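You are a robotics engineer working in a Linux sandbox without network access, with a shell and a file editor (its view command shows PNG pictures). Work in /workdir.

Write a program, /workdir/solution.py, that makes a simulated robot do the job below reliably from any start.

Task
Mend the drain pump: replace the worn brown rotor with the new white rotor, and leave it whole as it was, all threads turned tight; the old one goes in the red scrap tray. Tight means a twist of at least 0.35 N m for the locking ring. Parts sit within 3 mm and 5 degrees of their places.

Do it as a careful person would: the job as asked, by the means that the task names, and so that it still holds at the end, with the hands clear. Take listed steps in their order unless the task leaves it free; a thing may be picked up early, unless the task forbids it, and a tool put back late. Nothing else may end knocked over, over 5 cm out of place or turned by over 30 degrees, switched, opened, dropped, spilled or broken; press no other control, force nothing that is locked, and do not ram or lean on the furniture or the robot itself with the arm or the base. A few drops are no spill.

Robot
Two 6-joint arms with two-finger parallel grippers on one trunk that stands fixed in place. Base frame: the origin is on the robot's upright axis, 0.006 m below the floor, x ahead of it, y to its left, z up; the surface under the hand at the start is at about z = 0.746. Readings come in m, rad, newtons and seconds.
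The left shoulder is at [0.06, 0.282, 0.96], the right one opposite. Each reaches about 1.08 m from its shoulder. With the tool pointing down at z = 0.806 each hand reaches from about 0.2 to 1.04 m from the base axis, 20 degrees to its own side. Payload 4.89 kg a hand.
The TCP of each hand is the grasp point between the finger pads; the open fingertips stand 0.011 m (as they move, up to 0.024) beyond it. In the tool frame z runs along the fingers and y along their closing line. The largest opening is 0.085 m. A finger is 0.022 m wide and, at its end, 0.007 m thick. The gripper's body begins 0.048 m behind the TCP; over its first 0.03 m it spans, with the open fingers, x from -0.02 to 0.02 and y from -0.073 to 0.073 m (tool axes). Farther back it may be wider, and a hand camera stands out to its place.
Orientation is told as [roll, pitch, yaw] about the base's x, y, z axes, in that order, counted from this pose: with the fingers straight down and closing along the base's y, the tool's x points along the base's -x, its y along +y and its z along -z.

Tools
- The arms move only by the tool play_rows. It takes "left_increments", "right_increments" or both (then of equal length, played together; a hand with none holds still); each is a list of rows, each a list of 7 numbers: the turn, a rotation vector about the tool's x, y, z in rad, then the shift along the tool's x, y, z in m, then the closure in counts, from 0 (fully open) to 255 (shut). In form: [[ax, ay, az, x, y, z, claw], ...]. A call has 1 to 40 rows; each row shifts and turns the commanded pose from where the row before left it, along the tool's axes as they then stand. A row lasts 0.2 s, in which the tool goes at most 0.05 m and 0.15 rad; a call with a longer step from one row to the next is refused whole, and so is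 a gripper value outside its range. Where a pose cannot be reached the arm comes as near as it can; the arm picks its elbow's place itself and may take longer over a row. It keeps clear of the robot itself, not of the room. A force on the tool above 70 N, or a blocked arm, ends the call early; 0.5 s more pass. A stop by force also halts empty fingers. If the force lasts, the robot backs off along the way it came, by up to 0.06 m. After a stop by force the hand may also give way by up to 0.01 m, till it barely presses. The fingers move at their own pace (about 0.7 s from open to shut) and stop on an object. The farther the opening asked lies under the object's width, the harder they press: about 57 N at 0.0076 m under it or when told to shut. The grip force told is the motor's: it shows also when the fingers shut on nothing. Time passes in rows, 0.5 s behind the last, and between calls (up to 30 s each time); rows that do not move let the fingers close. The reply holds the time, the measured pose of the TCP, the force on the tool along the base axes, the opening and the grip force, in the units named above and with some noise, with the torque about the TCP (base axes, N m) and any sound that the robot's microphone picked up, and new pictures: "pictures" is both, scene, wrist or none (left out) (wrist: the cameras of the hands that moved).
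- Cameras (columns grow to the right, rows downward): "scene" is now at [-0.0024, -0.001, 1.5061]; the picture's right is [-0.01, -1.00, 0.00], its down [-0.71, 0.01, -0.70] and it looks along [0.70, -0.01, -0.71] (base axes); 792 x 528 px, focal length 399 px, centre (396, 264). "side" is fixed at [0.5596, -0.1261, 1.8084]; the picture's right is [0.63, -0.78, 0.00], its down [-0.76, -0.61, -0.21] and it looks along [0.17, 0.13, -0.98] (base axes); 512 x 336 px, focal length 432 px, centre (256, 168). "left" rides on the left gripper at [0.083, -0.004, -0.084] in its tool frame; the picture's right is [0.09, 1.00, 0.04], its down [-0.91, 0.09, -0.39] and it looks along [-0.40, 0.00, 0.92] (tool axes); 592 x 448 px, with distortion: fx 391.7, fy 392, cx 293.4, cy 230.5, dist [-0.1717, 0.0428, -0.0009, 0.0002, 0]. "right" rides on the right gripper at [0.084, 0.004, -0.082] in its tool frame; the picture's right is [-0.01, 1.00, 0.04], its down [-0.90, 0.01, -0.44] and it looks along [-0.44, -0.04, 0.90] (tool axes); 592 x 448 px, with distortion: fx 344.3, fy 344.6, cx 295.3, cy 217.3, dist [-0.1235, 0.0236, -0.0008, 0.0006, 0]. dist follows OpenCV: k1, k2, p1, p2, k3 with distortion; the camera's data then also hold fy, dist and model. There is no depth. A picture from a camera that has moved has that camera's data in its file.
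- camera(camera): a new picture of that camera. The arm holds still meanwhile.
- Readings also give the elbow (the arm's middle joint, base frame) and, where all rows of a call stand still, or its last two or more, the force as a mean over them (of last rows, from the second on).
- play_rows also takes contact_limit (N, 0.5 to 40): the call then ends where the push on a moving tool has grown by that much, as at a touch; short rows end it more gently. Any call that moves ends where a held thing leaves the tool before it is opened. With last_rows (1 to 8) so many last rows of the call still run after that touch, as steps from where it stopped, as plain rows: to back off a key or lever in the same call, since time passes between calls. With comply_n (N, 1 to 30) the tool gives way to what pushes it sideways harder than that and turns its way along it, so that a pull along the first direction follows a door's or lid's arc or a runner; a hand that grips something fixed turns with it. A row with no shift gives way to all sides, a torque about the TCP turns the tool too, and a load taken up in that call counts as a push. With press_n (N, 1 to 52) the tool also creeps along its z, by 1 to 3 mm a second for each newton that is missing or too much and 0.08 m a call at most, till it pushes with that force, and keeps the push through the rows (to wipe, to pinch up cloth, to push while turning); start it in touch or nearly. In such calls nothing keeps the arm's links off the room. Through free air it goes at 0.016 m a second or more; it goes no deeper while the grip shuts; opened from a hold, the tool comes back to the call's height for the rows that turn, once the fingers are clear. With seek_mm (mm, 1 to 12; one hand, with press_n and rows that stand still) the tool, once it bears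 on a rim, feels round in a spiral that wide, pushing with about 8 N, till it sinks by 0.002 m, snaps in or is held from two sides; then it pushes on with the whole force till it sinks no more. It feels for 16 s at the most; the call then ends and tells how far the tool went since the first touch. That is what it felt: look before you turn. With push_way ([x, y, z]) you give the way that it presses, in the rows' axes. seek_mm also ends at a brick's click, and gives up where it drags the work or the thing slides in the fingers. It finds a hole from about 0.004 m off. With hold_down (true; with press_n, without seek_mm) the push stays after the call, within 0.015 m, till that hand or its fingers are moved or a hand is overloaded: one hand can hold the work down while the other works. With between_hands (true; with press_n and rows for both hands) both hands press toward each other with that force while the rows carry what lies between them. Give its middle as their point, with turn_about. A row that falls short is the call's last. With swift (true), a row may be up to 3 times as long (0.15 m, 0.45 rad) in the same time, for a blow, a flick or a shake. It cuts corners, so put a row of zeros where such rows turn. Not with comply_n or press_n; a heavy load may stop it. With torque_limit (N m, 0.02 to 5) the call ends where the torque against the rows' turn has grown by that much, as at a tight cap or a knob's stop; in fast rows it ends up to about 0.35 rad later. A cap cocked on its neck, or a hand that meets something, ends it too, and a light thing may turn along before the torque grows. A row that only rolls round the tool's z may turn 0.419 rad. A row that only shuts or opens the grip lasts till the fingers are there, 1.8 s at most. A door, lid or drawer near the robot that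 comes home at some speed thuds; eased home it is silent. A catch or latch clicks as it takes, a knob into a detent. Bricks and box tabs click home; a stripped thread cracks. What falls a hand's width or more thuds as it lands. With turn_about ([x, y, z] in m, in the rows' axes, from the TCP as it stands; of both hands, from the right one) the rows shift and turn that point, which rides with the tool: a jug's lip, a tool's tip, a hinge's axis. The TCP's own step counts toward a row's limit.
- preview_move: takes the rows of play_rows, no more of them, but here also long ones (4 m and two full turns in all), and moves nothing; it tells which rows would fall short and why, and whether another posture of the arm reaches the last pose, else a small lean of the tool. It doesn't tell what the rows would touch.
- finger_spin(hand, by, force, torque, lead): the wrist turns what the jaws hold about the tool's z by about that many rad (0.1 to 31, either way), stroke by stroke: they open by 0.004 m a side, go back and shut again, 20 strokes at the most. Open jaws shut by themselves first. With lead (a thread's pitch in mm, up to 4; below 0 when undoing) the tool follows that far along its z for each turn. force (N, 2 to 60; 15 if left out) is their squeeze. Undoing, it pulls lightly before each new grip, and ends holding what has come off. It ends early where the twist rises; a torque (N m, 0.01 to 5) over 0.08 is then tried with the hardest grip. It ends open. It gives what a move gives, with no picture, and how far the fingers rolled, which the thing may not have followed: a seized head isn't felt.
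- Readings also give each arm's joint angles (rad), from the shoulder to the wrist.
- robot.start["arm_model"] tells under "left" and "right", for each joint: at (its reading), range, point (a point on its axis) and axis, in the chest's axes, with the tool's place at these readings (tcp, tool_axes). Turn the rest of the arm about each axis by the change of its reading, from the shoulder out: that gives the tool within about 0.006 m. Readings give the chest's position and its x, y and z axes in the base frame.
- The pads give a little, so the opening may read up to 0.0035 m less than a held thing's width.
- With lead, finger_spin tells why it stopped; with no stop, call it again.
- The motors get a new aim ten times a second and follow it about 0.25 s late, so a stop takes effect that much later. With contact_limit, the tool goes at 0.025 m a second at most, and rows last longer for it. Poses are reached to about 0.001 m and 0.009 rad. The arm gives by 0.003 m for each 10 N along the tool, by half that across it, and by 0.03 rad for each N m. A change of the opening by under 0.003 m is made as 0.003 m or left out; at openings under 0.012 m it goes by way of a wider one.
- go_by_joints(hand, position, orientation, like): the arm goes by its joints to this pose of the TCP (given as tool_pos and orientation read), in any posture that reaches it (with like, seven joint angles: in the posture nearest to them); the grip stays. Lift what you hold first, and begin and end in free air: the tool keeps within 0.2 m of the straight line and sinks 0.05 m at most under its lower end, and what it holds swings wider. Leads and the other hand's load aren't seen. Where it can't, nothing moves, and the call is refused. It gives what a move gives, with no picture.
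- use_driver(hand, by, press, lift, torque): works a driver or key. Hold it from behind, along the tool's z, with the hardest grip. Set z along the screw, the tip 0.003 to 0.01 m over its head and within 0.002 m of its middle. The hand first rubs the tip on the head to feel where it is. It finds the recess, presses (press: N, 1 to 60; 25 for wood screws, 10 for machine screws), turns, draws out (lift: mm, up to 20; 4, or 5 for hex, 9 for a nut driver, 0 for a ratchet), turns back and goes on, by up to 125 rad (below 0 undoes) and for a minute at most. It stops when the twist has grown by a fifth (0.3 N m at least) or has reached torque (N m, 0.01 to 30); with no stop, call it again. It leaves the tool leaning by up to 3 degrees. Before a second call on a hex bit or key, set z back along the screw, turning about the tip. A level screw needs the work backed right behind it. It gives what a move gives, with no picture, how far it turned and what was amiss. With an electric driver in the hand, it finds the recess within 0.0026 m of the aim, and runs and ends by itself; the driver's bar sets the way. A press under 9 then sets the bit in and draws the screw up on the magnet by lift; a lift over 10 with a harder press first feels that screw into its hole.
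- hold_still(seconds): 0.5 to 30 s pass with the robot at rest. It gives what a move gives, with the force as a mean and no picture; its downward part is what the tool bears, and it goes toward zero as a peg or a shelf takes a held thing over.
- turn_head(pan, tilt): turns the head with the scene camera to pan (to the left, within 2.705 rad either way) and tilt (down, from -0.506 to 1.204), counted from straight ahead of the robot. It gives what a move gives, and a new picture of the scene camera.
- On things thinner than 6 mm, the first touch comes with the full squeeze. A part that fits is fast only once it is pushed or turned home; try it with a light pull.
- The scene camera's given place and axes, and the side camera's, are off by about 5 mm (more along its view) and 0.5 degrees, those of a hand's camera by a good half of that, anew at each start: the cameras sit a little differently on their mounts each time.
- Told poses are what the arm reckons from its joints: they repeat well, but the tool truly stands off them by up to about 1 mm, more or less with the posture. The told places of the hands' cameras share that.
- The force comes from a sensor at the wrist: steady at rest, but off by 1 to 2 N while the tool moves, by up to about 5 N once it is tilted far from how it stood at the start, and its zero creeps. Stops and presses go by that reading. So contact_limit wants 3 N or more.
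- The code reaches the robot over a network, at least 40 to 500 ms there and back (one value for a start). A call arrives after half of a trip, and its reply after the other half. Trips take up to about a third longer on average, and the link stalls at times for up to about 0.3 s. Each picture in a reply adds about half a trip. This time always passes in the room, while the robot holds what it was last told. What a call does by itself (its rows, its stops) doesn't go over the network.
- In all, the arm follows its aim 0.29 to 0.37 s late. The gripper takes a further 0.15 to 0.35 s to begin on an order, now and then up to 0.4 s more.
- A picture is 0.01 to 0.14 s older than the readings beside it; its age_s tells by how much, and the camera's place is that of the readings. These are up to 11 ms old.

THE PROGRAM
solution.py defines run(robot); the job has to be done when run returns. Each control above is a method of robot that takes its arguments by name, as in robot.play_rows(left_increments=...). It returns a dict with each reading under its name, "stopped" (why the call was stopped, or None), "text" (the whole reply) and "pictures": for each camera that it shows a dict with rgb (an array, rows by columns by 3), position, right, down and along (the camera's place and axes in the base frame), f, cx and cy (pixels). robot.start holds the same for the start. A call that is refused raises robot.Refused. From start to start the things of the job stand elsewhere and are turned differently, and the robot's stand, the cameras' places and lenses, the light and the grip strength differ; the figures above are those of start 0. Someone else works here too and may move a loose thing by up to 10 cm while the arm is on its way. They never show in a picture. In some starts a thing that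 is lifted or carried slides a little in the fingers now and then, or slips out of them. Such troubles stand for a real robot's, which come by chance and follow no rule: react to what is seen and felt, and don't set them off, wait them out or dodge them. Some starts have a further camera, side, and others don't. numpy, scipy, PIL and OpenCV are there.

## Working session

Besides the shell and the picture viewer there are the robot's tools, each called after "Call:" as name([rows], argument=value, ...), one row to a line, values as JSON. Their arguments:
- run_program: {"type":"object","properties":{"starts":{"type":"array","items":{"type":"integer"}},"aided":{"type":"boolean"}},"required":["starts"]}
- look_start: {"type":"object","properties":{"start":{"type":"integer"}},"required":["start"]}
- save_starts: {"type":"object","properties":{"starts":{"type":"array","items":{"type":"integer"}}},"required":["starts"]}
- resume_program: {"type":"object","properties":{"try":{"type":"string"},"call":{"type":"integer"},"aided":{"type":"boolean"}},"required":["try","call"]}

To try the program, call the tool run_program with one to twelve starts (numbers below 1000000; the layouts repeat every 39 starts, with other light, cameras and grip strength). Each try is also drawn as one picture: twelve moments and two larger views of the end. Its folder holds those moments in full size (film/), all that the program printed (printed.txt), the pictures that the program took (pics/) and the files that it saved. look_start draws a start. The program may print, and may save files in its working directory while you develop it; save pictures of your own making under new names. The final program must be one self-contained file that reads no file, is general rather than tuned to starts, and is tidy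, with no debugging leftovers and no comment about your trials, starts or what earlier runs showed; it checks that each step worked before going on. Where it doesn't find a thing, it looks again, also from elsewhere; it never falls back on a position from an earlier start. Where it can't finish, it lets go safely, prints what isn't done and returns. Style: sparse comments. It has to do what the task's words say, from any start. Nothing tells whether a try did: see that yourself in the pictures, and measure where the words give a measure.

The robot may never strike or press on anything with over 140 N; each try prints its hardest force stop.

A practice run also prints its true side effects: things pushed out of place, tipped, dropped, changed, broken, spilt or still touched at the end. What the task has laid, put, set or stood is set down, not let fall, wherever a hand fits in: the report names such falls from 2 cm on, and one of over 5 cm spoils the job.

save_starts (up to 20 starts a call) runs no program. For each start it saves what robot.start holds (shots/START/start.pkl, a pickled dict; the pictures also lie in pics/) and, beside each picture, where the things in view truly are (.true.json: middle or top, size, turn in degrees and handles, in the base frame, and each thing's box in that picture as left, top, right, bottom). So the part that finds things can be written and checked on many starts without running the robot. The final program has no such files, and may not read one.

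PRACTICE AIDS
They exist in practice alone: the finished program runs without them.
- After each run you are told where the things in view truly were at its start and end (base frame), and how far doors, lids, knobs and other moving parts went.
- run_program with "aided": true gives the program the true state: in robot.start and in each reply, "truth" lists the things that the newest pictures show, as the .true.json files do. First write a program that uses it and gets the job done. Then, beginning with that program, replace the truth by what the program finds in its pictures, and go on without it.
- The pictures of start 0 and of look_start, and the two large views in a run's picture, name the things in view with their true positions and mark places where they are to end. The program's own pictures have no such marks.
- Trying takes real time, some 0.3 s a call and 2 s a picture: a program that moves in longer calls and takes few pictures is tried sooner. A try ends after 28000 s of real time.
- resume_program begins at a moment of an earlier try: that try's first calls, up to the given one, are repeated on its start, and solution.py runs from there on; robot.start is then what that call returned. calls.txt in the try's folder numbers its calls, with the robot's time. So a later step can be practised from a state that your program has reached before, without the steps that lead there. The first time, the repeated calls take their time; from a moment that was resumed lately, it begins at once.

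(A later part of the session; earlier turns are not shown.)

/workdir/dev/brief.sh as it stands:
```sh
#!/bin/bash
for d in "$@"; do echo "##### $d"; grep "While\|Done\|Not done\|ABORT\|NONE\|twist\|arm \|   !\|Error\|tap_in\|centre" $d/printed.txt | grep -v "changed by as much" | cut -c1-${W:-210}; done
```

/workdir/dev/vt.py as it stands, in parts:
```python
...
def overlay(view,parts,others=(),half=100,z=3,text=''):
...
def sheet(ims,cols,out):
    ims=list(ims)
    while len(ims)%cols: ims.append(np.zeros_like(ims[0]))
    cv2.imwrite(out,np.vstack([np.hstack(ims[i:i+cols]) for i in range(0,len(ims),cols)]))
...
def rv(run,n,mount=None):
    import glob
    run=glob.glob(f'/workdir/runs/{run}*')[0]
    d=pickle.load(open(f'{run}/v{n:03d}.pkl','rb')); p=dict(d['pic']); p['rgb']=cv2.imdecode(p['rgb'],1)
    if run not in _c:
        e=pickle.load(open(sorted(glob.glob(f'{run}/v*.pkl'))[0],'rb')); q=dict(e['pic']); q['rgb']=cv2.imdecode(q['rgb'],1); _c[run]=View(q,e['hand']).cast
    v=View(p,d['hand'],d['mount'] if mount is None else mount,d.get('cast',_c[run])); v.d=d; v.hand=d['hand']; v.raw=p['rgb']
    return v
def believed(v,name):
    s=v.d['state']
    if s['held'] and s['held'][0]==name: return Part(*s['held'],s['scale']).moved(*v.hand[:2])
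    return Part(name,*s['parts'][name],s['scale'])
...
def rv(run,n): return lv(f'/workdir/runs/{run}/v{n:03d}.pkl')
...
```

```bash
cd /workdir && sed -n 300,690p src/d_job.py
```

```text
        arm.open(arm.width + gap)
        self.held = None
        self.bench.parts[part.name] = part
        self.back_off()

    def back_off(self):
        self.arm.slide(-0.045 * self.arm.axes[:, 2], 0.01)

    def set_down(self, goal, rise=0.025):
        arm = self.arm
        pose = self.bring(goal, rise, 0.01)
        touched = arm.feel((pose[0][2] + 0.006 - arm.position[2]) * UP, 0.004) or arm.feel(-0.026 * UP)
        if not touched or arm.position[2] > pose[0][2] + 0.015:
            arm.slide(0.03 * UP, 0.01)
            raise Hitch(f"the {goal.name} found no footing")
        self.let_go()

    def resting_poses(self, name, spot):
        """How the part may be laid on this spot: upright first, then with its top toward the arm."""
        inward = unit((self.arm.shoulder - spot) * [1, 1, 0])
        for tilt in resting_tilts(name):
            for axis in sorted(leaning_axes([tilt], 0.7), key=lambda axis: -axis @ inward):
                part = Part(name, spot, axis, self.bench.scale)
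                yield part.shifted(spot - np.r_[part.middle[:2], part.lowest])

    def put_aside(self, part):
        """Set the part on the free table, as near to upright as one grasp allows."""
        spot = self.free_spot()
        grasps = list(islice(self.grasps(part, np.pi), 40))
        for goal in self.resting_poses(part.name, spot):
            for grasp in grasps:
                if self.placing(part.seen_from(*grasp.pose), grasp.pose[1], grasp.width, goal, 0.03):
                    self.take(part, grasp)
                    self.lift()
                    self.set_down(goal)
                    return
        raise Hitch(f"the hand cannot get at the {part.name}")

    def fetch(self, part, goal, rise, greatest_slant):
        """Pick the part up so that it can go to goal. If that takes a fresh grip, put it aside."""
        for grasp in islice(self.grasps(part, greatest_slant), 20):
            if self.placing(part.seen_from(*grasp.pose), grasp.pose[1], grasp.width, goal, rise):
                self.take(part, grasp)
                self.lift()
                return True
        self.put_aside(part)
        return False

    def unload(self):
        """Take the held part to the free table and, if it can be done, set it down properly."""
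        arm = self.arm
        self.lift()
        spot = self.free_spot()
        self.travel(self.waypoint((spot, arm.axes_for(spot, -UP, 0)), spot[2] + 0.12))
        for goal in self.resting_poses(self.held.name, spot):
            if self.placing(self.held, arm.axes, arm.width, goal, 0.03, 0.008):
                self.set_down(goal)
                return

    def recover(self):
        """After a hitch: end with an empty hand, clear of the work."""
        arm = self.arm
        if self.held and arm.held_width:
            with suppress(Hitch):
                self.unload()
        if self.held and arm.held_width:
            with suppress(Hitch):
                arm.feel((self.bench.height(TABLE_TOP) - arm.position[2]) * UP, 0.003)
            self.let_go()
        if self.held:
            fallen = self.held.moved(*arm.pose)
            self.bench.parts[fallen.name] = fallen.shifted((self.bench.height(BOARD_TOP) - fallen.lowest) * UP)
            self.held = None
        arm.open(arm.width + 0.015 if arm.claw == SHUT else arm.width)
        if self.room(arm.pose, FULL_OPENING) < 0.02:
            self.back_off()


class Repair(Worker):
    """The steps of the job. Each gives True once it has seen that it is done."""

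    def __init__(self, arm, bench):
        super().__init__(arm, bench)
        self.twist, self.checked = 0.0, None

    def survey(self):
        """Measure the pump, and with it the kit's size, the camera's mounting and the colours."""
        ring, views = self.bench.seat("ring"), []
        self.bench.parts = {name: self.bench.seat(name) for name in ("ring", "cover")}
        for distance, roll, lean in ((0.34, 0, 0), (0.24, -1.0, 0), (0.2, -2.2, 0), (0.18, -0.6, 0.4),
                                     (0.18, 0.9, 0), (0.18, 2.2, 0), (0.17, 0, 0)):
            views.append(self.look(ring.middle, distance, roll, lean))
            likes = [blueness(view) for view in views]
            places = patches(views[-1:], likes[-1:], ring.middle, 0.1, [ring.middle[2]], 0.06)
            if not places:
                raise Hitch("the locking ring is not in view")
            if len(views) == 1:
                ring = ring.shifted(places[0] - ring.middle)
            _, ring = align(ring, views, [(like, like) for like in likes])
            self.bench.origin = ring.at(-SEATS["ring"])
            self.bench.parts = {name: self.bench.seat(name) for name in ("ring", "cover")}
        cover, ring = fit([self.bench.seat("cover"), ring], views, 0.01 * np.eye(3), calibrate=True,
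                          reaches=(12, 10, 8, 6, 4, 3, 2, 2, 1.5))
        if edge_score(ring, views, [cover]) < FAIR_MATCH:
            raise Hitch("the pump's outline is not clear")
        self.arm.mount = views[0].mount
        bench = self.bench = Bench(np.r_[ring.foot[:2], cover.foot[2]], cover.scale, views)
        bench.parts = {"ring": ring, "cover": cover, "old rotor": bench.seat("old rotor")}
        bench.tray = tray_in(views[0], bench.origin, bench.height(BOARD_TOP))
        self.palette.learn("cover", views, [shown_surface(cover, view, [ring]) for view in views])
        for name, y, level in (("wood", -58, BOARD_TOP), ("table", -110, TABLE_TOP)):
            strip = np.array([bench.point(x, y, level) for x in range(-150, 150, 3)])
            self.palette.learn(name, views, [strip] * len(views))
        self.palette.tints["new rotor"] = self.palette.tints["cover"] + [0.03, -0.05, 0.45]
        return True

    def find_new_rotor(self):
        self.bench.parts["new rotor"] = self.search("new rotor", self.bench.point(*np.mean(FIXTURES["holder"], 1)))
        return True

    def grip_ring(self, ring, roll):
        arm = self.arm
        width, limit = GRIPS["ring"][0]
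        width *= ring.scale
        position = ring.at(limit) + finger_length(width) * UP
        self.take(ring, Grasp((position, arm.axes_for(position, -UP, roll)), width, FULL_OPENING, 0))

    def regrip_ring(self, ring, roll):
        arm = self.arm
        width = arm.width
        position = ring.at(GRIPS["ring"][0][1]) + finger_length(width) * UP
        self.held, self.bench.parts["ring"] = None, ring
        arm.open(width + 0.014)
        arm.spin(roll - arm.roll(*arm.pose), 0.4)
        arm.trim((position, arm.axes_for(position, -UP, arm.roll(*arm.pose))))
        arm.shut(width)
        self.hold(ring)

    def felt_twist(self):
        readings = []
        for _ in range(4):
            self.arm.rest(1)
            readings.append(self.arm.torque[2])
        return np.mean(readings)

    def loosen(self):
        self.arm.press(HOLD_DOWN)
        for _ in range(3):
            self.arm.spin(-0.4, 0.04, press_n=HOLD_DOWN)
            loose = self.felt_twist() > -0.2
            if loose:
                break
        self.arm.press(1)
        if not loose:
            self.let_go()
            raise Hitch("the ring does not come loose")

    def unscrew(self, ring):
        """Turn the ring off its thread, and end holding it."""
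        arm, end = self.arm, self.arm.roll_limit
        arm.rest()
        unladen = arm.force[2]
        self.grip_ring(ring, end)
        self.loosen()
        for _ in range(8):
            arm.spin(-end - arm.roll(*arm.pose), 0.3, PITCH)
            ring = ring.shifted(UP * PITCH * (end - arm.roll(*arm.pose)) / (2 * np.pi))
            if ring.foot[2] > self.bench.height(SEATS["ring"] + THREAD_LENGTH) - 0.0003:
                caught = arm.feel(0.004 * UP)
                arm.rest()
                if not caught and arm.force[2] > unladen - 1.5:
                    return
            self.regrip_ring(ring, end)
        raise Hitch("the ring does not come off its thread")

    def remove_ring(self):
        ring = self.locate("ring")
        if not self.bench.on_pump(ring):
            return True
        if self.bench.proud(ring) > (THREAD_LENGTH + 2.5) * ring.scale:
            self.put_aside(ring)
            return False
        goal = replace(ring, foot=self.free_spot(), axis=UP)
        self.twist, self.checked = 0.0, None
        self.bench.centre_on(ring)
        self.unscrew(ring)
        self.lift()
        self.set_down(goal)
        return False

    def remove_cover(self):
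        cover = self.locate("cover")
        if not self.bench.on_pump(cover):
            return True
        if self.bench.proud(cover) < 0.002:
            self.bench.centre_on(cover)
        self.put_aside(cover)
        return False

    def scrap_old_rotor(self):
        bench = self.bench
        self.locate_tray()
        rotor = self.locate("old rotor")
        if bench.tray.covers(rotor.at(25), -0.012) and rotor.lowest < bench.height(BOARD_TOP) + 0.012:
            return True
        goal = replace(rotor, foot=bench.tray.middle - 0.01 * UP, axis=UP)
        if self.fetch(rotor, goal, 0.045, 0.8):
            self.locate_tray()
            self.set_down(replace(goal, foot=bench.tray.middle - 0.01 * UP), 0.045)
        return False

    def find_housing(self, views):
        bench = self.bench
        housing, others = bench.seat("housing"), bench.solids("housing")

        def judge(guess):
            fitted, = fit([guess], views, 0.003 * np.eye(3)[:2], (), others)
            return edge_score(fitted, views, others), fitted

        score, housing = best_match(([sweep(housing, views, others, span)] for span in (12, 110)), judge)
        if score < FAIR_MATCH:
            raise Hitch("the pump's rim is not clear")
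        bench.centre_on(housing)

    def check_base(self, name):
        """See where the pump is now, and that what belongs under this part is in order."""
        beneath = {"cover": "new rotor", "ring": "cover"}.get(name)
        if beneath:
            return self.checked == beneath or self.mount(beneath)
        self.find_housing(self.close_views(self.bench.origin))
        return True

    def insert(self, name):
        """Fetch the part and feel it down into its place on the pump."""
        if not self.check_base(name):
            return
        arm, goal = self.arm, self.bench.seat(name)
        clear, snug, inside = np.array(ENTRIES[name]) * goal.scale
        if not self.fetch(self.locate(name), goal, clear, 0.45):
            return
        self.checked = None
        for _ in range(2):
            pose = self.bring(goal, clear)
            arm.trim(raised(pose, clear))
            if not arm.feel((snug + 0.004 - clear) * UP, 0.004):
                arm.feel((pose[0][2] - arm.position[2]) * UP, 0.0015)
            if arm.tap_in(pose[0][2] + inside):
                self.let_go()
                return
            self.lift()
        raise Hitch(f"the {name} does not go into its seat")

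    def mount(self, name):
        bench = self.bench
        if name not in bench.parts or not bench.on_pump(bench.parts[name]):
            self.insert(name)
            return False
        part = self.locate(name)
        if abs(bench.proud(part)) < 0.002:
            if name == "cover":
                bench.centre_on(part)
            else:
                self.find_housing(self.views)
            self.checked = name
            return True
        if bench.on_pump(part):
            self.put_aside(part)
        return False

    def run_down(self):
        """Run the held ring down its thread. Tells whether it came to bear."""
        arm, end, seat = self.arm, self.arm.roll_limit, self.bench.seat("ring")
        for _ in range(7):
            bears = arm.spin(end - arm.roll(*arm.pose), 0.1, PITCH, torque_limit=0.25, press_n=5)
            arm.press(1)
            if bears:
                return True
            proud = self.held.moved(*arm.pose).foot[2] - seat.foot[2]
            self.regrip_ring(seat.shifted(max(proud, 0) * UP), -end)
        return False

    def tighten(self):
        arm = self.arm
        if arm.roll(*arm.pose) > arm.roll_limit - 0.6:
            self.regrip_ring(self.held.moved(*arm.pose), 0)
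        arm.press(HOLD_DOWN)
        for _ in range(16):
            arm.spin(0.026, 0.03)
            if arm.torque[2] > TWIST_NEEDED:
                self.twist = max(self.twist, self.felt_twist())
            if self.twist > TWIST_AIM:
                break
        arm.press(1)

    def fasten_ring(self):
        bench = self.bench
        if "ring" not in bench.parts or not bench.on_pump(bench.parts["ring"]):
            self.insert("ring")
            return False
        ring = self.locate("ring")
        tight = self.twist > 1.4 * TWIST_NEEDED
        if tight and bench.proud(ring) < 0.002:
            return True
        if tight or bench.proud(ring) > (THREAD_LENGTH + 2.5) * ring.scale:
            self.remove_ring()
            return False
        bench.centre_on(ring)
        self.grip_ring(ring, -self.arm.roll_limit)
        if self.run_down():
            self.tighten()
        self.let_go()
        return False

    def withdraw(self):
        self.arm.open()
        self.travel(self.waypoint((self.bench.point(0, -170, 0), POINTING_DOWN), self.bench.height(0) + 0.2))
        return True

    def steps(self):
        return [("find the pump", self.survey),
                ("find the new rotor", self.find_new_rotor),
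                ("take off the locking ring", self.remove_ring),
                ("take off the cover", self.remove_cover),
                ("put the worn rotor in the scrap tray", self.scrap_old_rotor),
                ("put in the new rotor", lambda: self.mount("new rotor")),
                ("put back the cover", lambda: self.mount("cover")),
                ("screw the locking ring tight", self.fasten_ring),
                ("check the scrap tray", self.scrap_old_rotor),
                ("take the hand clear", self.withdraw)]

    def attempt(self, title, step):
        for _ in range(10):
            try:
                if step():
                    return True
            except (Hitch, self.arm.robot.Refused) as hitch:
                print(f"While trying to {title}: {hitch}.")
                with suppress(Hitch, self.arm.robot.Refused):
                    self.recover()
        return False


def sight_pump(view):
    """A first idea of the bench from the head camera: a blue ring amid wood."""
    blue, wood = blueness(view), woodness(view)
    ring_height = ROUGH_TABLE_HEIGHT + (SEATS["ring"] + 9 - TABLE_TOP) * 0.001
    middle = view.on_level(view.centre, ring_height)
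    for place in patches([view], [blue], middle, 0.9, [ring_height], 0.06):
        below = view.on_level(view.project(place), ROUGH_TABLE_HEIGHT)
        if sample(wood, view.project(level_square(below, 0.01, 10))).mean() > 0.25:
            _, ring = align(Part("ring", place - 0.009 * UP, UP, 0.001), [view], [(blue, blue)])
            return Bench(ring.at(-SEATS["ring"]), ring.scale, [view])
    return None


def find_bench(robot, arms):
    bench = sight_pump(View(robot.start["pictures"]["scene"]))
    if bench:
        return bench
    for arm in arms:
        arm.stow()
    for pan in (0.0, -0.5, 0.5, -1.0, 1.0):
        bench = sight_pump(View(robot.turn_head(pan=pan, tilt=0.8)["pictures"]["scene"]))
        if bench:
            return bench
    return None


def run(robot):
    right, left = arms = Arm(robot, "right"), Arm(robot, "left")
    bench = find_bench(robot, arms)
    if bench is None:
        print("Not done: the pump was not found, so nothing was changed.")
        return
    over_pump = bench.point(0, 0, 95)
    spare = [arm.spare_reach(over_pump, -UP) for arm in arms]
    arm, idle = (right, left) if spare[0] > min(0.03, spare[1]) else (left, right)
    idle.stow()
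    repair = Repair(arm, bench)
    steps = repair.steps()
    for index, (title, step) in enumerate(steps):
        if not repair.attempt(title, step):
            with suppress(Hitch, robot.Refused):
                repair.withdraw()
            print("Not done: " + "; ".join(title for title, _ in steps[index:]) + ".")
            return
    print(f"Done: the new rotor is in, the ring is tight ({repair.twist:.2f} N m), the worn rotor is in the tray.")
```

```bash
cd /workdir && W=150 dev/brief.sh runs/024_start{5,6,7,8,9} | grep -v "twist\|centre" ; grep -n "tap_in\|press\|held\|hold" runs/024_start11/printed.txt | tail -30 | cut -c1-170
```

```text
##### runs/024_start5
[   5.0 c1 v0] arm right rough [ 0.7317 -0.1252  0.8393]
[ 366.6 c163 v49] tap_in True -4.6 calls 2
[ 421.8 c191 v57] tap_in True -1.5 calls 2
[ 475.8 c217 v65] tap_in True -0.5 calls 2
[ 600.5 c255 v69]    ! stopped in row 15 (right hand): the torque grew by the amount asked
Done: the new rotor is in, the ring is tight (0.69 N m), the worn rotor is in the tray.
##### runs/024_start6
[   5.1 c1 v0] arm left rough [0.8013 0.0484 0.8382]
[ 351.8 c153 v47] tap_in True -4.3 calls 2
[ 414.0 c183 v55] tap_in True -0.0 calls 6
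[ 468.0 c208 v63] tap_in True -1.2 calls 2
[ 595.9 c247 v67]    ! stopped in row 9 (left hand): the torque grew by the amount asked
Done: the new rotor is in, the ring is tight (0.69 N m), the worn rotor is in the tray.
##### runs/024_start7
[   3.9 c1 v0] arm right rough [0.7708 0.0275 0.8381]
[ 331.2 c159 v49] tap_in True -3.0 calls 2
[ 380.2 c185 v57] tap_in True -1.1 calls 2
[ 432.3 c212 v65] tap_in True -0.2 calls 2
[ 528.7 c243 v69]    ! stopped in row 12 (right hand): the torque grew by the amount asked
Done: the new rotor is in, the ring is tight (0.67 N m), the worn rotor is in the tray.
##### runs/024_start8
[   4.5 c1 v0] arm right rough [ 0.784  -0.1409  0.8382]
[ 330.9 c161 v50] tap_in True -4.5 calls 2
[ 380.6 c188 v58] tap_in True -3.8 calls 2
[ 433.7 c217 v66] tap_in True -1.5 calls 2
[ 535.8 c251 v70]    ! stopped in row 33 (right hand): the torque grew by the amount asked
Done: the new rotor is in, the ring is tight (0.61 N m), the worn rotor is in the tray.
##### runs/024_start9
[   4.3 c1 v0] arm right rough [ 0.7503 -0.0138  0.838 ]
[ 307.3 c157 v50] tap_in True -3.5 calls 2
[ 351.7 c183 v58] tap_in True -0.9 calls 2
[ 398.8 c209 v66] tap_in True -1.0 calls 2
[ 500.5 c244 v70]    ! stopped in row 4 (right hand): the torque grew by the amount asked
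Done: the new rotor is in, the ring is tight (0.61 N m), the worn rotor is in the tray.
27:[ 133.1 c59 v16] hold ring mid [ 0.8334 -0.0877  0.8842] tilt 0.3  ERR [0.4 0.3 0.2] truetilt 0 yaw 159.0 in hand [ 1.  -0.1 22.1] [0.1 0.3] best 0.83 of 11 first [0.1
28:[ 138.9 c61 v17] hold ring mid [ 0.7192 -0.2039  0.7661] tilt 0.1  ERR [0.2 0.1 0.1] truetilt 0 yaw 144.0 in hand [ 0.6 -0.3 21.9] [0.4 0. ] best 0.87 of 11 first [0.2
41:[ 190.8 c88 v25] hold cover mid [ 0.833  -0.0875  0.8704] tilt 0.1  ERR [ 0.  -0.5 -0.6] truetilt 0 yaw -46.0 in hand [-0.3 -0.3 44. ] [0.1 0.2] best 0.82 of 11 first 
42:[ 197.3 c90 v26] hold cover mid [ 0.6185 -0.0983  0.7795] tilt 0.3  ERR [-0.5 -0.3  0.5] truetilt 0 yaw -53.0 in hand [ 0.2 -0.3 43.6] [ 0.2 -0.1] best 0.94 of 11 firs
55:[ 243.5 c117 v35] hold old rotor mid [0.6902 0.0395 0.9254] tilt 0.5  ERR [ 0.2 -0.5 -1.6] truetilt 0 yaw -35.0 in hand [-0.4 -0.3 73. ] [-0.3 -0.1] best 0.83 of 11 fi
56:[ 246.8 c119 v36] hold old rotor mid [0.7346 0.0507 0.8234] tilt 0.3  ERR [ 0.6 -0.3 -1.6] truetilt 1 yaw -35.0 in hand [-0.3 -0.  73. ] [-0.2 -0.2] best 0.85 of 11 fi
69:[ 298.2 c148 v46] hold new rotor mid [ 0.9582 -0.1599  0.8051] tilt 0.1  ERR [ 0.2  0.1 -0.9] truetilt 1 yaw -58.0 in hand [ 7.7 -0.1 72.4] [-7.9 -0.1] best 0.91 of 11
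70:[ 302.6 c150 v47] hold new rotor mid [ 0.8332 -0.0879  0.8662] tilt 0.9  ERR [ 0.2  0.1 -0.8] truetilt 0 yaw -58.0 in hand [ 8.3  0.4 72.5] [-9.  -0.1] best 0.66 of 11
73:[ 319.3 c158 v47] tap_in True -5.0 calls 2
82:[ 351.4 c177 v54] hold cover mid [ 0.6181 -0.0972  0.7847] tilt 0.4  ERR [ 0.1 -0.2 -0.3] truetilt 0 yaw -53.0 in hand [-0.2  0.2 44.8] [ 0.2 -0.2] best 0.92 of 11 fir
83:[ 357.8 c179 v55] hold cover mid [ 0.8334 -0.0883  0.8719] tilt 0.1  ERR [ 0.4 -0.3 -0.1] truetilt 0 yaw -53.0 in hand [-0.2 -0.1 44.8] [ 0.2 -0.2] best 0.84 of 11 fir
86:[ 367.7 c184 v55] tap_in True -1.5 calls 2
95:[ 401.3 c204 v62] hold ring mid [ 0.718  -0.2025  0.7704] tilt 0.2  ERR [-0.  -0.5  0.4] truetilt 0 yaw 145.0 in hand [ 0.6  0.  22.9] [ 0.2 -0.3] best 0.87 of 11 firs
96:[ 407.1 c206 v63] hold ring mid [ 0.8321 -0.088   0.8849] tilt 0.5  ERR [ 0.1 -1.  -0.1] truetilt 0 yaw 145.0 in hand [ 0.3 -0.5 22.8] [ 0.2 -0.4] best 0.78 of 11 firs
100:[ 459.3 c241 v63] tap_in True -2.2 calls 30
```

```bash
cd /workdir && grep -n "new rotor\|While\|examine" runs/024_start12/printed.txt | cut -c1-200 | head -40; echo; sed -n 96,108p runs/024_start11/printed.txt | cut -c1-220; sed -n 206,242p runs/024_start11/calls.txt | cut -c1-140
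```

```text
3:[  36.9 c15 v7] survey cover mid [ 0.8358 -0.0041  0.8456] tilt 0.0  ERR [-0.2  0.9  0.6] truetilt 0 yaw -45.0 | ring mid [ 0.8358 -0.0041  0.8305] tilt 0.0  ERR [-0.2  0.9  0.5] truetilt 0 yaw -170
4:[  36.9 c15 v7] == find the new rotor cpu 2.7
5:[  48.1 c21 v10] examine new rotor NONE best 0 of 0 first []
6:[  57.1 c25 v12] examine new rotor NONE best 0.29 of 24 first [0.12, 0.11]
7:[  69.1 c29 v14] examine new rotor mid [ 1.0037 -0.1454  0.7657] tilt 76.4  ERR [ 0.7  1.6 -0.3] truetilt 76 yaw -126.0 best 0.62 of 13 first [0.16, 0.17]
9:[  78.8 c33 v16] examine ring mid [ 0.8356 -0.0042  0.8306] tilt 0.0  ERR [-0.4  0.8  0.6] truetilt 0 yaw -170.0 best 0.68 of 2 first [0.67, 0.68]
33:[ 177.8 c77 v23] examine ring mid [ 0.722  -0.1178  0.7464] tilt 0.0  ERR [-0.   1.2  1.4] truetilt 0 yaw 74.0 best 0.67 of 2 first [0.67, 0.67]
35:[ 186.0 c81 v25] examine cover mid [ 0.8362 -0.0038  0.8455] tilt 0.0  ERR [-0.8  1.2  0.5] truetilt 0 yaw -44.0 best 0.75 of 2 first [0.75, 0.74]
47:[ 228.7 c105 v32] examine cover mid [ 0.6215 -0.0181  0.7604] tilt 0.0  ERR [-0.5  0.9  0.4] truetilt 0 yaw -44.0 best 0.73 of 2 first [0.73, 0.73]
50:[ 240.1 c111 v35] examine old rotor mid [ 0.8356 -0.0043  0.8117] tilt 0.0  ERR [-0.4  0.7  0.7] truetilt 0 yaw -44.0 best 0.65 of 2 first [0.65, 0.65]
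62:[ 282.8 c136 v43] examine old rotor mid [0.7211 0.1303 0.784 ] tilt 0.0  ERR [-0.9  0.3  1. ] truetilt 0 yaw -29.0 best 0.47 of 33 first [0.47, 0.47]
63:[ 282.8 c136 v43] == put in the new rotor cpu 15.1
65:[ 303.5 c144 v47] examine new rotor mid [ 1.0029 -0.1456  0.7665] tilt 75.8  ERR [-0.1  1.4  0.5] truetilt 76 yaw -126.0 best 0.67 of 1 first [0.67]
68:While trying to put in the new rotor: the new rotor is no longer where it was.
70:[ 339.2 c163 v54] examine new rotor mid [ 1.0026 -0.1455  0.7669] tilt 75.7  ERR [-0.4  1.5  0.9] truetilt 76 yaw -126.0 best 0.67 of 2 first [0.23, 0.67]
74:[ 356.0 c172 v57] took new rotor slant 100 tilt 24 roll 0.17 w 0.0194 0.0196 in hand [10.3 -0.2 14. ] F [-0.8   0.02  0.56]
75:[ 358.3 c174 v58] hold new rotor mid [ 1.005  -0.1457  0.7955] tilt 75.4  ERR [ 2.   1.3 -0.5] truetilt 76 yaw -126.0 in hand [ 8.7 -0.  16.9] [-56.5   0. ] best 0.27 of 77 first [0.03, 0.03]
76:[ 369.8 c176 v59] hold new rotor mid [ 0.7618 -0.2524  0.7774] tilt 76.4  ERR [-2.2  1.6 -0.6] truetilt 77 yaw 23.0 in hand [ 8.6  0.2 17.1] [-56.5   0. ] best 0.37 of 77 first [0.14, 0.15]
80:[ 378.0 c179 v59] let go new rotor [ 0.7883 -0.2631  0.7454] F [-0.7 -0.1  0.7]
82:[ 405.9 c190 v63] examine new rotor mid [ 0.7615 -0.2627  0.7543] tilt 74.7  ERR [-0.5  1.3  1.3] truetilt 76 yaw -65.0 best 0.75 of 3 first [0.09, 0.75]
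85:[ 421.8 c197 v65] took new rotor slant 24 tilt 52 roll -2.71 w 0.0144 0.0144 in hand [24.  -0.6 71.2] F [-1.47  0.69  0.04]
86:[ 424.0 c199 v66] hold new rotor mid [ 0.7614 -0.2622  0.7825] tilt 75.0  ERR [-0.6  1.8 -0.5] truetilt 76 yaw -66.0 in hand [23.  -0.9 71.9] [-23.3   0.5] best 0.68 of 11 first [0.56, 0.6]
87:[ 430.9 c201 v67] hold new rotor mid [ 0.8357 -0.0041  0.8719] tilt 1.4  ERR [-0.3 -0.1  0.9] truetilt 2 yaw -64.0 in hand [22.  -0.4 72. ] [-22.    0.5] best 0.53 of 11 first [0.37, 0.52]
91:[ 444.4 c206 v67] let go new rotor [ 0.8366 -0.0041  0.7825] F [-1.08 -0.07  1.59]
92:[ 460.9 c213 v69] examine new rotor mid [ 0.8353 -0.0036  0.8126] tilt 0.0  ERR [-0.7  1.4  1.6] truetilt 0 yaw -63.0 best 0.71 of 2 first [0.71, 0.71]
95:[ 469.2 c217 v71] examine cover mid [ 0.6216 -0.0179  0.7599] tilt 0.0  ERR [-0.4  1.1 -0.1] truetilt 0 yaw -44.0 best 0.75 of 2 first [0.75, 0.75]
106:[ 518.3 c245 v77] examine cover mid [ 0.8359 -0.0038  0.846 ] tilt 0.0  ERR [-0.1  1.2  1. ] truetilt 0 yaw -45.0 best 0.76 of 2 first [0.76, 0.76]
109:[ 527.0 c249 v79] examine ring mid [ 0.7222 -0.1178  0.7461] tilt 0.0  ERR [0.2 1.2 1.1] truetilt 0 yaw 74.0 best 0.71 of 2 first [0.71, 0.71]
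120:[ 568.5 c272 v85] examine ring mid [ 0.8355 -0.0042  0.8346] tilt 0.0  ERR [-0.5  0.8 -0.4] truetilt 0 yaw 74.0 best 0.74 of 2 first [0.74, 0.72]
194:[ 728.0 c359 v89] examine ring mid [ 0.8357 -0.0047  0.8294] tilt 0.0  ERR [-0.3  0.3  0.4] truetilt 0 yaw 158.0 best 0.7 of 2 first [0.7, 0.7]
197:[ 738.6 c365 v92] examine old rotor mid [0.7215 0.1305 0.7846] tilt 0.0  ERR [-0.5  0.5  1.6] truetilt 0 yaw -29.0 best 0.48 of 2 first [0.48, 0.48]
199:Done: the new rotor is in, the ring is tight (0.92 N m), the worn rotor is in the tray.

[ 407.1 c206 v63] hold ring mid [ 0.8321 -0.088   0.8849] tilt 0.5  ERR [ 0.1 -1.  -0.1] truetilt 0 yaw 145.0 in hand [ 0.3 -0.5 22.8] [ 0.2 -0.4] best 0.78 of 11 first [0.14, 0.31]
[ 414.3 c210 v63] feel False -42.9 [ 0.8324 -0.0867  0.8553] F [0.  0.5 0.2]
[ 416.6 c211 v63]    ! stopped in row 8 (right hand): the force on the tool changed by as much as was asked
[ 416.6 c211 v63] feel True -17.4 [ 0.8321 -0.0865  0.8492] F [0.1 0.6 0.9]
[ 459.3 c241 v63] tap_in True -2.2 calls 30
[ 459.3 c241 v63] let go ring [ 0.8328 -0.0883  0.8211] F [0.21 0.1  2.08]
[ 470.6 c248 v65] examine ring mid [ 0.8328 -0.088   0.8294] tilt 0.0  ERR [-0.2 -0.  -0.6] truetilt 0 yaw 145.0 best 0.84 of 2 first [0.84, 0.84]
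[ 470.6 c248 v65] centre ring [ 0.6 -0.4  3.5]
[ 477.6 c250 v66] confirm best 0.77 of 1 first [0.77]
[ 480.8 c252 v67] confirm best 0.75 of 1 first [0.75]
[ 483.4 c253 v67] took ring slant 0 tilt 0 roll -2.8 w 0.0592 0.0591 in hand [ 0.3  0.1 21.8] F [0.17 0.58 0.91]
[ 496.4 c255 v67] spin 5.61 roll 2.8 [ 0.8325 -0.0878  0.8408] F [ 0.3 -0.2  3.8] T [-0.65  0.13  0.04] 0.0588
[ 503.6 c258 v67] spin -5.61 roll -2.811 [ 0.8326 -0.0873  0.841 ] F [0.  0.4 0.4] T [-0.05  0.02  0.  ] 0.0739
206 407.3 s camera
207 409.0 s play_rows
208 410.2 s play_rows
209 411.4 s play_rows
210 414.3 s play_rows
211 416.6 s play_rows
212 418.4 s play_rows
213 420.2 s play_rows
214 421.2 s play_rows
215 422.2 s play_rows
216 424.0 s play_rows
217 425.8 s play_rows
218 426.8 s play_rows
219 427.8 s play_rows
220 429.6 s play_rows
221 431.4 s play_rows
222 432.4 s play_rows
223 433.4 s play_rows
224 435.2 s play_rows
225 437.0 s play_rows
226 438.0 s play_rows
227 439.0 s play_rows
228 440.8 s play_rows
229 442.6 s play_rows
230 443.6 s play_rows
231 444.6 s play_rows
232 446.3 s play_rows
233 448.1 s play_rows
234 449.1 s play_rows
235 450.1 s play_rows
236 451.9 s play_rows
237 453.8 s play_rows
238 454.8 s play_rows
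239 455.7 s play_rows
240 457.6 s play_rows
241 459.3 s play_rows
242 460.7 s play_rows
```

```bash
cd /workdir && cat dev/debug.py; cat dev/vt.py; cat dev/build.sh dev/brief.sh; ls runs/024_start12 | head -20; ls runs/024_start12/film
```

```text
# ---- debug harness (not part of the final program)
import pickle as _pk, time as _tm
np.set_printoptions(suppress=True, linewidth=200, precision=4)
_S = dict(t=0, truth={}, n=0, calls=0, depth=0)
_TN = {'ring': 'locking ring', 'cover': 'pump cover', 'old rotor': 'worn brown rotor', 'new rotor': 'white rotor'}
def _log(*a): print(f"[{_S['t']:6.1f} c{_S['calls']} v{_S['n']}]" + ' ' * _S['depth'], *a)
class _R:
    def __init__(s, r): s._r = r; s.start = r.start; s.Refused = r.Refused
    def __getattr__(s, k):
        f = getattr(s._r, k)
        def g(**kw):
            r = f(**kw); _S['calls'] += 1; _S['t'] = r.get('t', _S['t'])
            if k == 'camera': _S['truth'] = {t['name']: t for t in r.get('truth', []) if 'centre' in t}; _S['pic'] = r['pictures'][kw['camera']]
            extra = [l for l in r['text'].split('\n') if not l.startswith(('t:', 'left', 'right', 'chest', 'head', 'taken', 'stops so'))]
            if extra: _log('   !', ' | '.join(l.split('; the commanded')[0] for l in extra)[:230])
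            return r
        return g
def _cmp(p):
    t = _S['truth'].get(_TN[p.name])
    s = f"{p.name} mid {p.middle} tilt {np.degrees(p.tilt):.1f}"
    if t: s += f"  ERR {((p.middle - t['centre']) * 1000).round(1)} truetilt {t['tilt']} yaw {t['yaw']}"
    return s
def _wrap(cls, name, after=None, before=None):
    f = getattr(cls, name) if cls else globals()[name]
    def g(*a, **k):
        if before: before(*a, **k)
        r = f(*a, **k)
        if after: after(r, *a, **k)
        return r
    if cls: setattr(cls, name, g)
    else: globals()[name] = g
def _pic(v, arm):
    _S['n'] += 1
    w = _S.get('w')
    st = w and dict(origin=w.bench.origin, scale=w.bench.scale, axes=w.bench.axes, tints=dict(w.palette.tints),
                    parts={n: (p.foot, p.axis) for n, p in w.bench.parts.items()}, held=w.held and (w.held.name, w.held.foot, w.held.axis))
    import inspect
    who = [f.function for f in inspect.stack(0)[1:12] if f.function not in ('g', '<lambda>')]
    pic = dict(_S['pic']); pic['rgb'] = cv2.imencode('.png', np.asarray(pic['rgb']))[1]
    _pk.dump(dict(pic=pic, hand=(*arm.pose, arm.width), mount=arm.mount, cast=arm.cast, truth=_S['truth'], state=st, who=who, call=_S['calls']), open(f"v{_S['n']:03d}.pkl", 'wb'))
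_wrap(Arm, 'picture', _pic)
_wrap(Worker, '__init__', lambda r, s, *a: (_S.update(w=s), _log('arm', s.arm.side, 'rough', s.bench.origin)))
_wrap(None, 'match_score', lambda r, *a: _S.setdefault('sc', []).append(round(float(r), 2)))
def _sc():
    s = _S.pop('sc', []); return f"best {max(s, default=0)} of {len(s)} first {s[:2]}"
_wrap(Repair, 'survey', lambda r, s: _log('survey', _cmp(s.bench.parts['cover']), '|', _cmp(s.bench.parts['ring']), 'k', round(s.bench.scale * 1000, 4), 'mount', (s.arm.mount * 1000).round(1), 'yaw', np.degrees(turn_vector(s.bench.axes)[2]).round(1), {k: v.round(2) for k, v in s.palette.tints.items()}))
_wrap(Worker, 'examine', lambda r, s, n, *a: _log('examine', _cmp(r) if r else n + ' NONE', _sc()))
_wrap(Worker, 'confirm', lambda r, s, p: _log('confirm', _sc()))
_wrap(Worker, 'check_hold', lambda r, s: _log('hold', _cmp(s.held.moved(*s.arm.pose)), 'in hand', (s.held.foot * 1000).round(1), np.degrees(s.held.axis[:2]).round(1), _sc()))
_wrap(Worker, 'take', lambda r, s, p, g: _log('took', p.name, 'slant', round(np.degrees(g.slant)), 'tilt', round(np.degrees(angle_between(g.pose[1][:, 2], -UP))), 'roll', round(s.arm.roll(*g.pose), 2), 'w', s.arm.width, round(g.width, 4), 'in hand', (s.held.foot * 1000).round(1), 'F', s.arm.force))
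_wrap(Worker, 'let_go', None, lambda s: _log('let go', s.held.name, s.held.moved(*s.arm.pose).foot, 'F', s.arm.force))
_wrap(Worker, 'free_spot', lambda r, s: _log('spot', r, 'local', (r - s.bench.origin) @ s.bench.axes))
_wrap(Worker, 'locate_tray', lambda r, s: _log('tray', s.bench.tray.middle, s.bench.tray.half * 2, _S['truth'].get('red scrap tray', {}).get('centre')))
_wrap(Arm, 'feel', lambda r, s, *a: _log('feel', r, (a[0] * 1000).round(1)[2], s.position, 'F', s.force))
_wrap(Arm, 'tap_in', lambda r, s, h: _log('tap_in', r, round((s.position[2] - h) * 1000, 1), 'calls', _S['calls'] - _S['c0']), lambda s, h: _S.update(c0=_S['calls']))
_wrap(Bench, 'centre_on', None, lambda s, p: _log('centre', p.name, ((p.foot - s.origin) * 1000).round(1)))
_wrap(Arm, 'spin', lambda r, s, a, *b, **k: _log('spin', round(a, 2), 'roll', round(s.roll(*s.pose), 3), s.position, 'F', s.force, 'T', s.torque, s.width))
_wrap(Arm, 'rest', lambda r, s, n=3: n == 1 and s.held_width and _log('  T', s.torque))
_wrap(Repair, 'felt_twist', lambda r, s, *a: _log('twist', round(r, 2)))
_wrap(Repair, 'attempt', None, lambda s, t, *a: _log('==', t, 'cpu', round(_tm.process_time(), 1)))
class _Abort(Exception): pass
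def _hitch(*a):
    _S['h'] = _S.get('h', 0) + 1
    if _S['h'] > _MAXH: raise _Abort
_wrap(Worker, 'recover', None, _hitch)
def _budget(*a):
    if _S['n'] > _MAXV: raise _Abort
_wrap(Arm, 'picture', None, _budget)
_MAXH, _MAXV = 4, 130
_run = run
def run(robot):
    try: _run(_R(robot))
    except _Abort: print('ABORT')
    finally: print(' ' * 2600)
import sys, json, pickle, time
sys.path.insert(0,'/workdir/src')
from sol import *
np.set_printoptions(suppress=True, linewidth=200, precision=4)
def load(f):
    p=json.load(open(f+'.json')); p['rgb']=cv2.imread(f+'.png')[:,:,::-1].copy(); return p
def handview(f,start,arm,w=0.085,mount=None):
    d=pickle.load(open(f'/workdir/shots/{start}/start.pkl','rb')); p0=d['pictures'][arm]
    R0=Rotation.from_euler('xyz',d[arm+'_orientation']).as_matrix()@POINTING_DOWN
    cp=R0.T@(p0['position']-d[arm+'_tool_pos']); cR=R0.T@np.array([p0[k] for k in('right','down','along')]).T
    p=load(f); R=np.array([p[k] for k in('right','down','along')]).T@cR.T
    v=View(p,(np.array(p['position'])-R@cp,R,w),mount); v.hand=(np.array(p['position'])-R@cp,R,w); return v
def overlay(view,parts,others=(),half=100,z=3,text=''):
    c=view.project(parts[0].middle).round().astype(int)
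    im=cv2.copyMakeBorder((view.rgb*(0.6+0.4*view.clear[...,None])*min(2.5,110/view.rgb.mean())).clip(0,255).astype(np.uint8),400,400,400,400,0)
    c=np.clip(c,-200,700)
    im=im[c[1]-half+400:c[1]+half+400,c[0]-half+400:c[0]+half+400]
    im=cv2.resize(im,(int(2*half*z),)*2,interpolation=cv2.INTER_CUBIC)[:,:,::-1].copy()
    for p in parts:
        pts,n=view.edges(p,[q for q in parts if q is not p]+list(others))
        for q in (view.project(pts)-c+half+0.5)*z-0.5:
            cv2.circle(im,tuple((q*16).astype(int)),10,(0,255,255),-1,cv2.LINE_AA,4)
    cv2.putText(im,text,(3,14),0,0.45,(255,255,255),1)
    return im
def sheet(ims,cols,out):
    ims=list(ims)
    while len(ims)%cols: ims.append(np.zeros_like(ims[0]))
    cv2.imwrite(out,np.vstack([np.hstack(ims[i:i+cols]) for i in range(0,len(ims),cols)]))
TN = {'ring': 'locking ring', 'cover': 'pump cover', 'old rotor': 'worn brown rotor', 'new rotor': 'white rotor'}
_c={}
def rv(run,n,mount=None):
    import glob
    run=glob.glob(f'/workdir/runs/{run}*')[0]
    d=pickle.load(open(f'{run}/v{n:03d}.pkl','rb')); p=dict(d['pic']); p['rgb']=cv2.imdecode(p['rgb'],1)
    if run not in _c:
        e=pickle.load(open(sorted(glob.glob(f'{run}/v*.pkl'))[0],'rb')); q=dict(e['pic']); q['rgb']=cv2.imdecode(q['rgb'],1); _c[run]=View(q,e['hand']).cast
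    v=View(p,d['hand'],d['mount'] if mount is None else mount,d.get('cast',_c[run])); v.d=d; v.hand=d['hand']; v.raw=p['rgb']
    return v
def believed(v,name):
    s=v.d['state']
    if s['held'] and s['held'][0]==name: return Part(*s['held'],s['scale']).moved(*v.hand[:2])
    return Part(name,*s['parts'][name],s['scale'])
def true_part(v,name,k):
    t=v.d['truth'][TN[name]]
    return Part(name,np.array(t['centre'])-UP*SHAPES[name][-1,3]*k/2,UP,k)
def pal(v):
    p=Palette(); p.tints=v.d['state']['tints']; return p
def lv(f):
    d=pickle.load(open(f,'rb')); p=dict(d['pic']); p['rgb']=cv2.imdecode(p['rgb'],1)
    v=View(p,d['hand'],d['mount'],d['cast']); v.d=d; v.raw=p['rgb']; return v
def rv(run,n): return lv(f'/workdir/runs/{run}/v{n:03d}.pkl')
def who(f): return pickle.load(open(f,'rb'))['who']
class FakeRobot:
    def __init__(s,n): s.start=pickle.load(open(f'/workdir/shots/{n}/start.pkl','rb'))
    class Refused(Exception): pass
#!/bin/bash
cd /workdir; cat src/a_vision.py src/b_find.py src/c_arm.py src/d_job.py > dev/sol.py
cat dev/sol.py "$@" > solution.py; python3 -c "import ast;ast.parse(open('/workdir/solution.py').read())"
#!/bin/bash
for d in "$@"; do echo "##### $d"; grep "While\|Done\|Not done\|ABORT\|NONE\|twist\|arm \|   !\|Error\|tap_in\|centre" $d/printed.txt | grep -v "changed by as much" | cut -c1-${W:-210}; done
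calls.txt
film
film.png
pics
printed.txt
solution.py
v001.pkl
v002.pkl
v003.pkl
v004.pkl
v005.pkl
v006.pkl
v007.pkl
v008.pkl
v009.pkl
v010.pkl
v011.pkl
v012.pkl
v013.pkl
v014.pkl
00_0s.png
01_26s.png
02_75s.png
03_104s.png
04_134s.png
05_172s.png
06_229s.png
07_290s.png
08_370s.png
09_465s.png
10_614s.png
11_743s.png
```

```bash
cd /workdir && sed -n 63,86p runs/024_start12/printed.txt | cut -c1-180; cat > dev/t1.py <<'E'
from vt import *
ims=[]
for n in (8,13,14,48,49,50,56,57,58,59,66,67):
    v=rv('024_start12',n)
    try:
        p=believed(v,'new rotor')
        ims.append(overlay(v,[p],half=130,z=1.5,text=f"{n} {v.d['who'][:2]}"))
    except Exception as e:
        im=cv2.resize(v.raw[:,:,::-1],(390,390)); cv2.putText(im,str(n),(3,14),0,0.45,(255,255,255),1); ims.append(im)
sheet(ims,4,'/workdir/tmp/s12.png')
E
cd dev && ./py t1.py
```

```text
[ 282.8 c136 v43] == put in the new rotor cpu 15.1
[ 294.3 c140 v45] centre housing [-0.5 -0.3  0. ]
[ 303.5 c144 v47] examine new rotor mid [ 1.0029 -0.1456  0.7665] tilt 75.8  ERR [-0.1  1.4  0.5] truetilt 76 yaw -126.0 best 0.67 of 1 first [0.67]
[ 307.8 c146 v48] spot [ 0.7619 -0.253   0.7372] local [ 0.1237 -0.2282 -0.0855]
[ 312.0 c148 v49] confirm best 0.78 of 1 first [0.78]
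While trying to put in the new rotor: the new rotor is no longer where it was.
[ 328.1 c158 v52] centre housing [ 0.1 -0.   0. ]
[ 339.2 c163 v54] examine new rotor mid [ 1.0026 -0.1455  0.7669] tilt 75.7  ERR [-0.4  1.5  0.9] truetilt 76 yaw -126.0 best 0.67 of 2 first [0.23, 0.67]
[ 343.5 c165 v55] spot [ 0.762  -0.2531  0.7372] local [ 0.1237 -0.2282 -0.0855]
[ 347.8 c167 v56] confirm best 0.76 of 1 first [0.76]
[ 354.0 c171 v57] confirm best 0.25 of 1 first [0.25]
[ 356.0 c172 v57] took new rotor slant 100 tilt 24 roll 0.17 w 0.0194 0.0196 in hand [10.3 -0.2 14. ] F [-0.8   0.02  0.56]
[ 358.3 c174 v58] hold new rotor mid [ 1.005  -0.1457  0.7955] tilt 75.4  ERR [ 2.   1.3 -0.5] truetilt 76 yaw -126.0 in hand [ 8.7 -0.  16.9] [-56.5   0. ] best 0.27 of 77 first [
[ 369.8 c176 v59] hold new rotor mid [ 0.7618 -0.2524  0.7774] tilt 76.4  ERR [-2.2  1.6 -0.6] truetilt 77 yaw 23.0 in hand [ 8.6  0.2 17.1] [-56.5   0. ] best 0.37 of 77 first [0.
[ 375.5 c178 v59] feel False -19.6 [ 0.7867 -0.2646  0.772 ] F [-0.6 -0.4  0. ]
[ 378.0 c179 v59]    ! stopped in row 9 (right hand): the force on the tool changed by as much as was asked
[ 378.0 c179 v59] feel True -26.0 [ 0.7867 -0.2646  0.7645] F [-0.7 -0.1  0.7]
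[ 378.0 c179 v59] let go new rotor [ 0.7883 -0.2631  0.7454] F [-0.7 -0.1  0.7]
[ 394.3 c185 v61] centre housing [-0. -0.  0.]
[ 405.9 c190 v63] examine new rotor mid [ 0.7615 -0.2627  0.7543] tilt 74.7  ERR [-0.5  1.3  1.3] truetilt 76 yaw -65.0 best 0.75 of 3 first [0.09, 0.75]
[ 413.4 c192 v64] confirm best 0.75 of 1 first [0.75]
[ 419.5 c196 v65] confirm best 0.65 of 1 first [0.65]
[ 421.8 c197 v65] took new rotor slant 24 tilt 52 roll -2.71 w 0.0144 0.0144 in hand [24.  -0.6 71.2] F [-1.47  0.69  0.04]
[ 424.0 c199 v66] hold new rotor mid [ 0.7614 -0.2622  0.7825] tilt 75.0  ERR [-0.6  1.8 -0.5] truetilt 76 yaw -66.0 in hand [23.  -0.9 71.9] [-23.3   0.5] best 0.68 of 11 first [0
```

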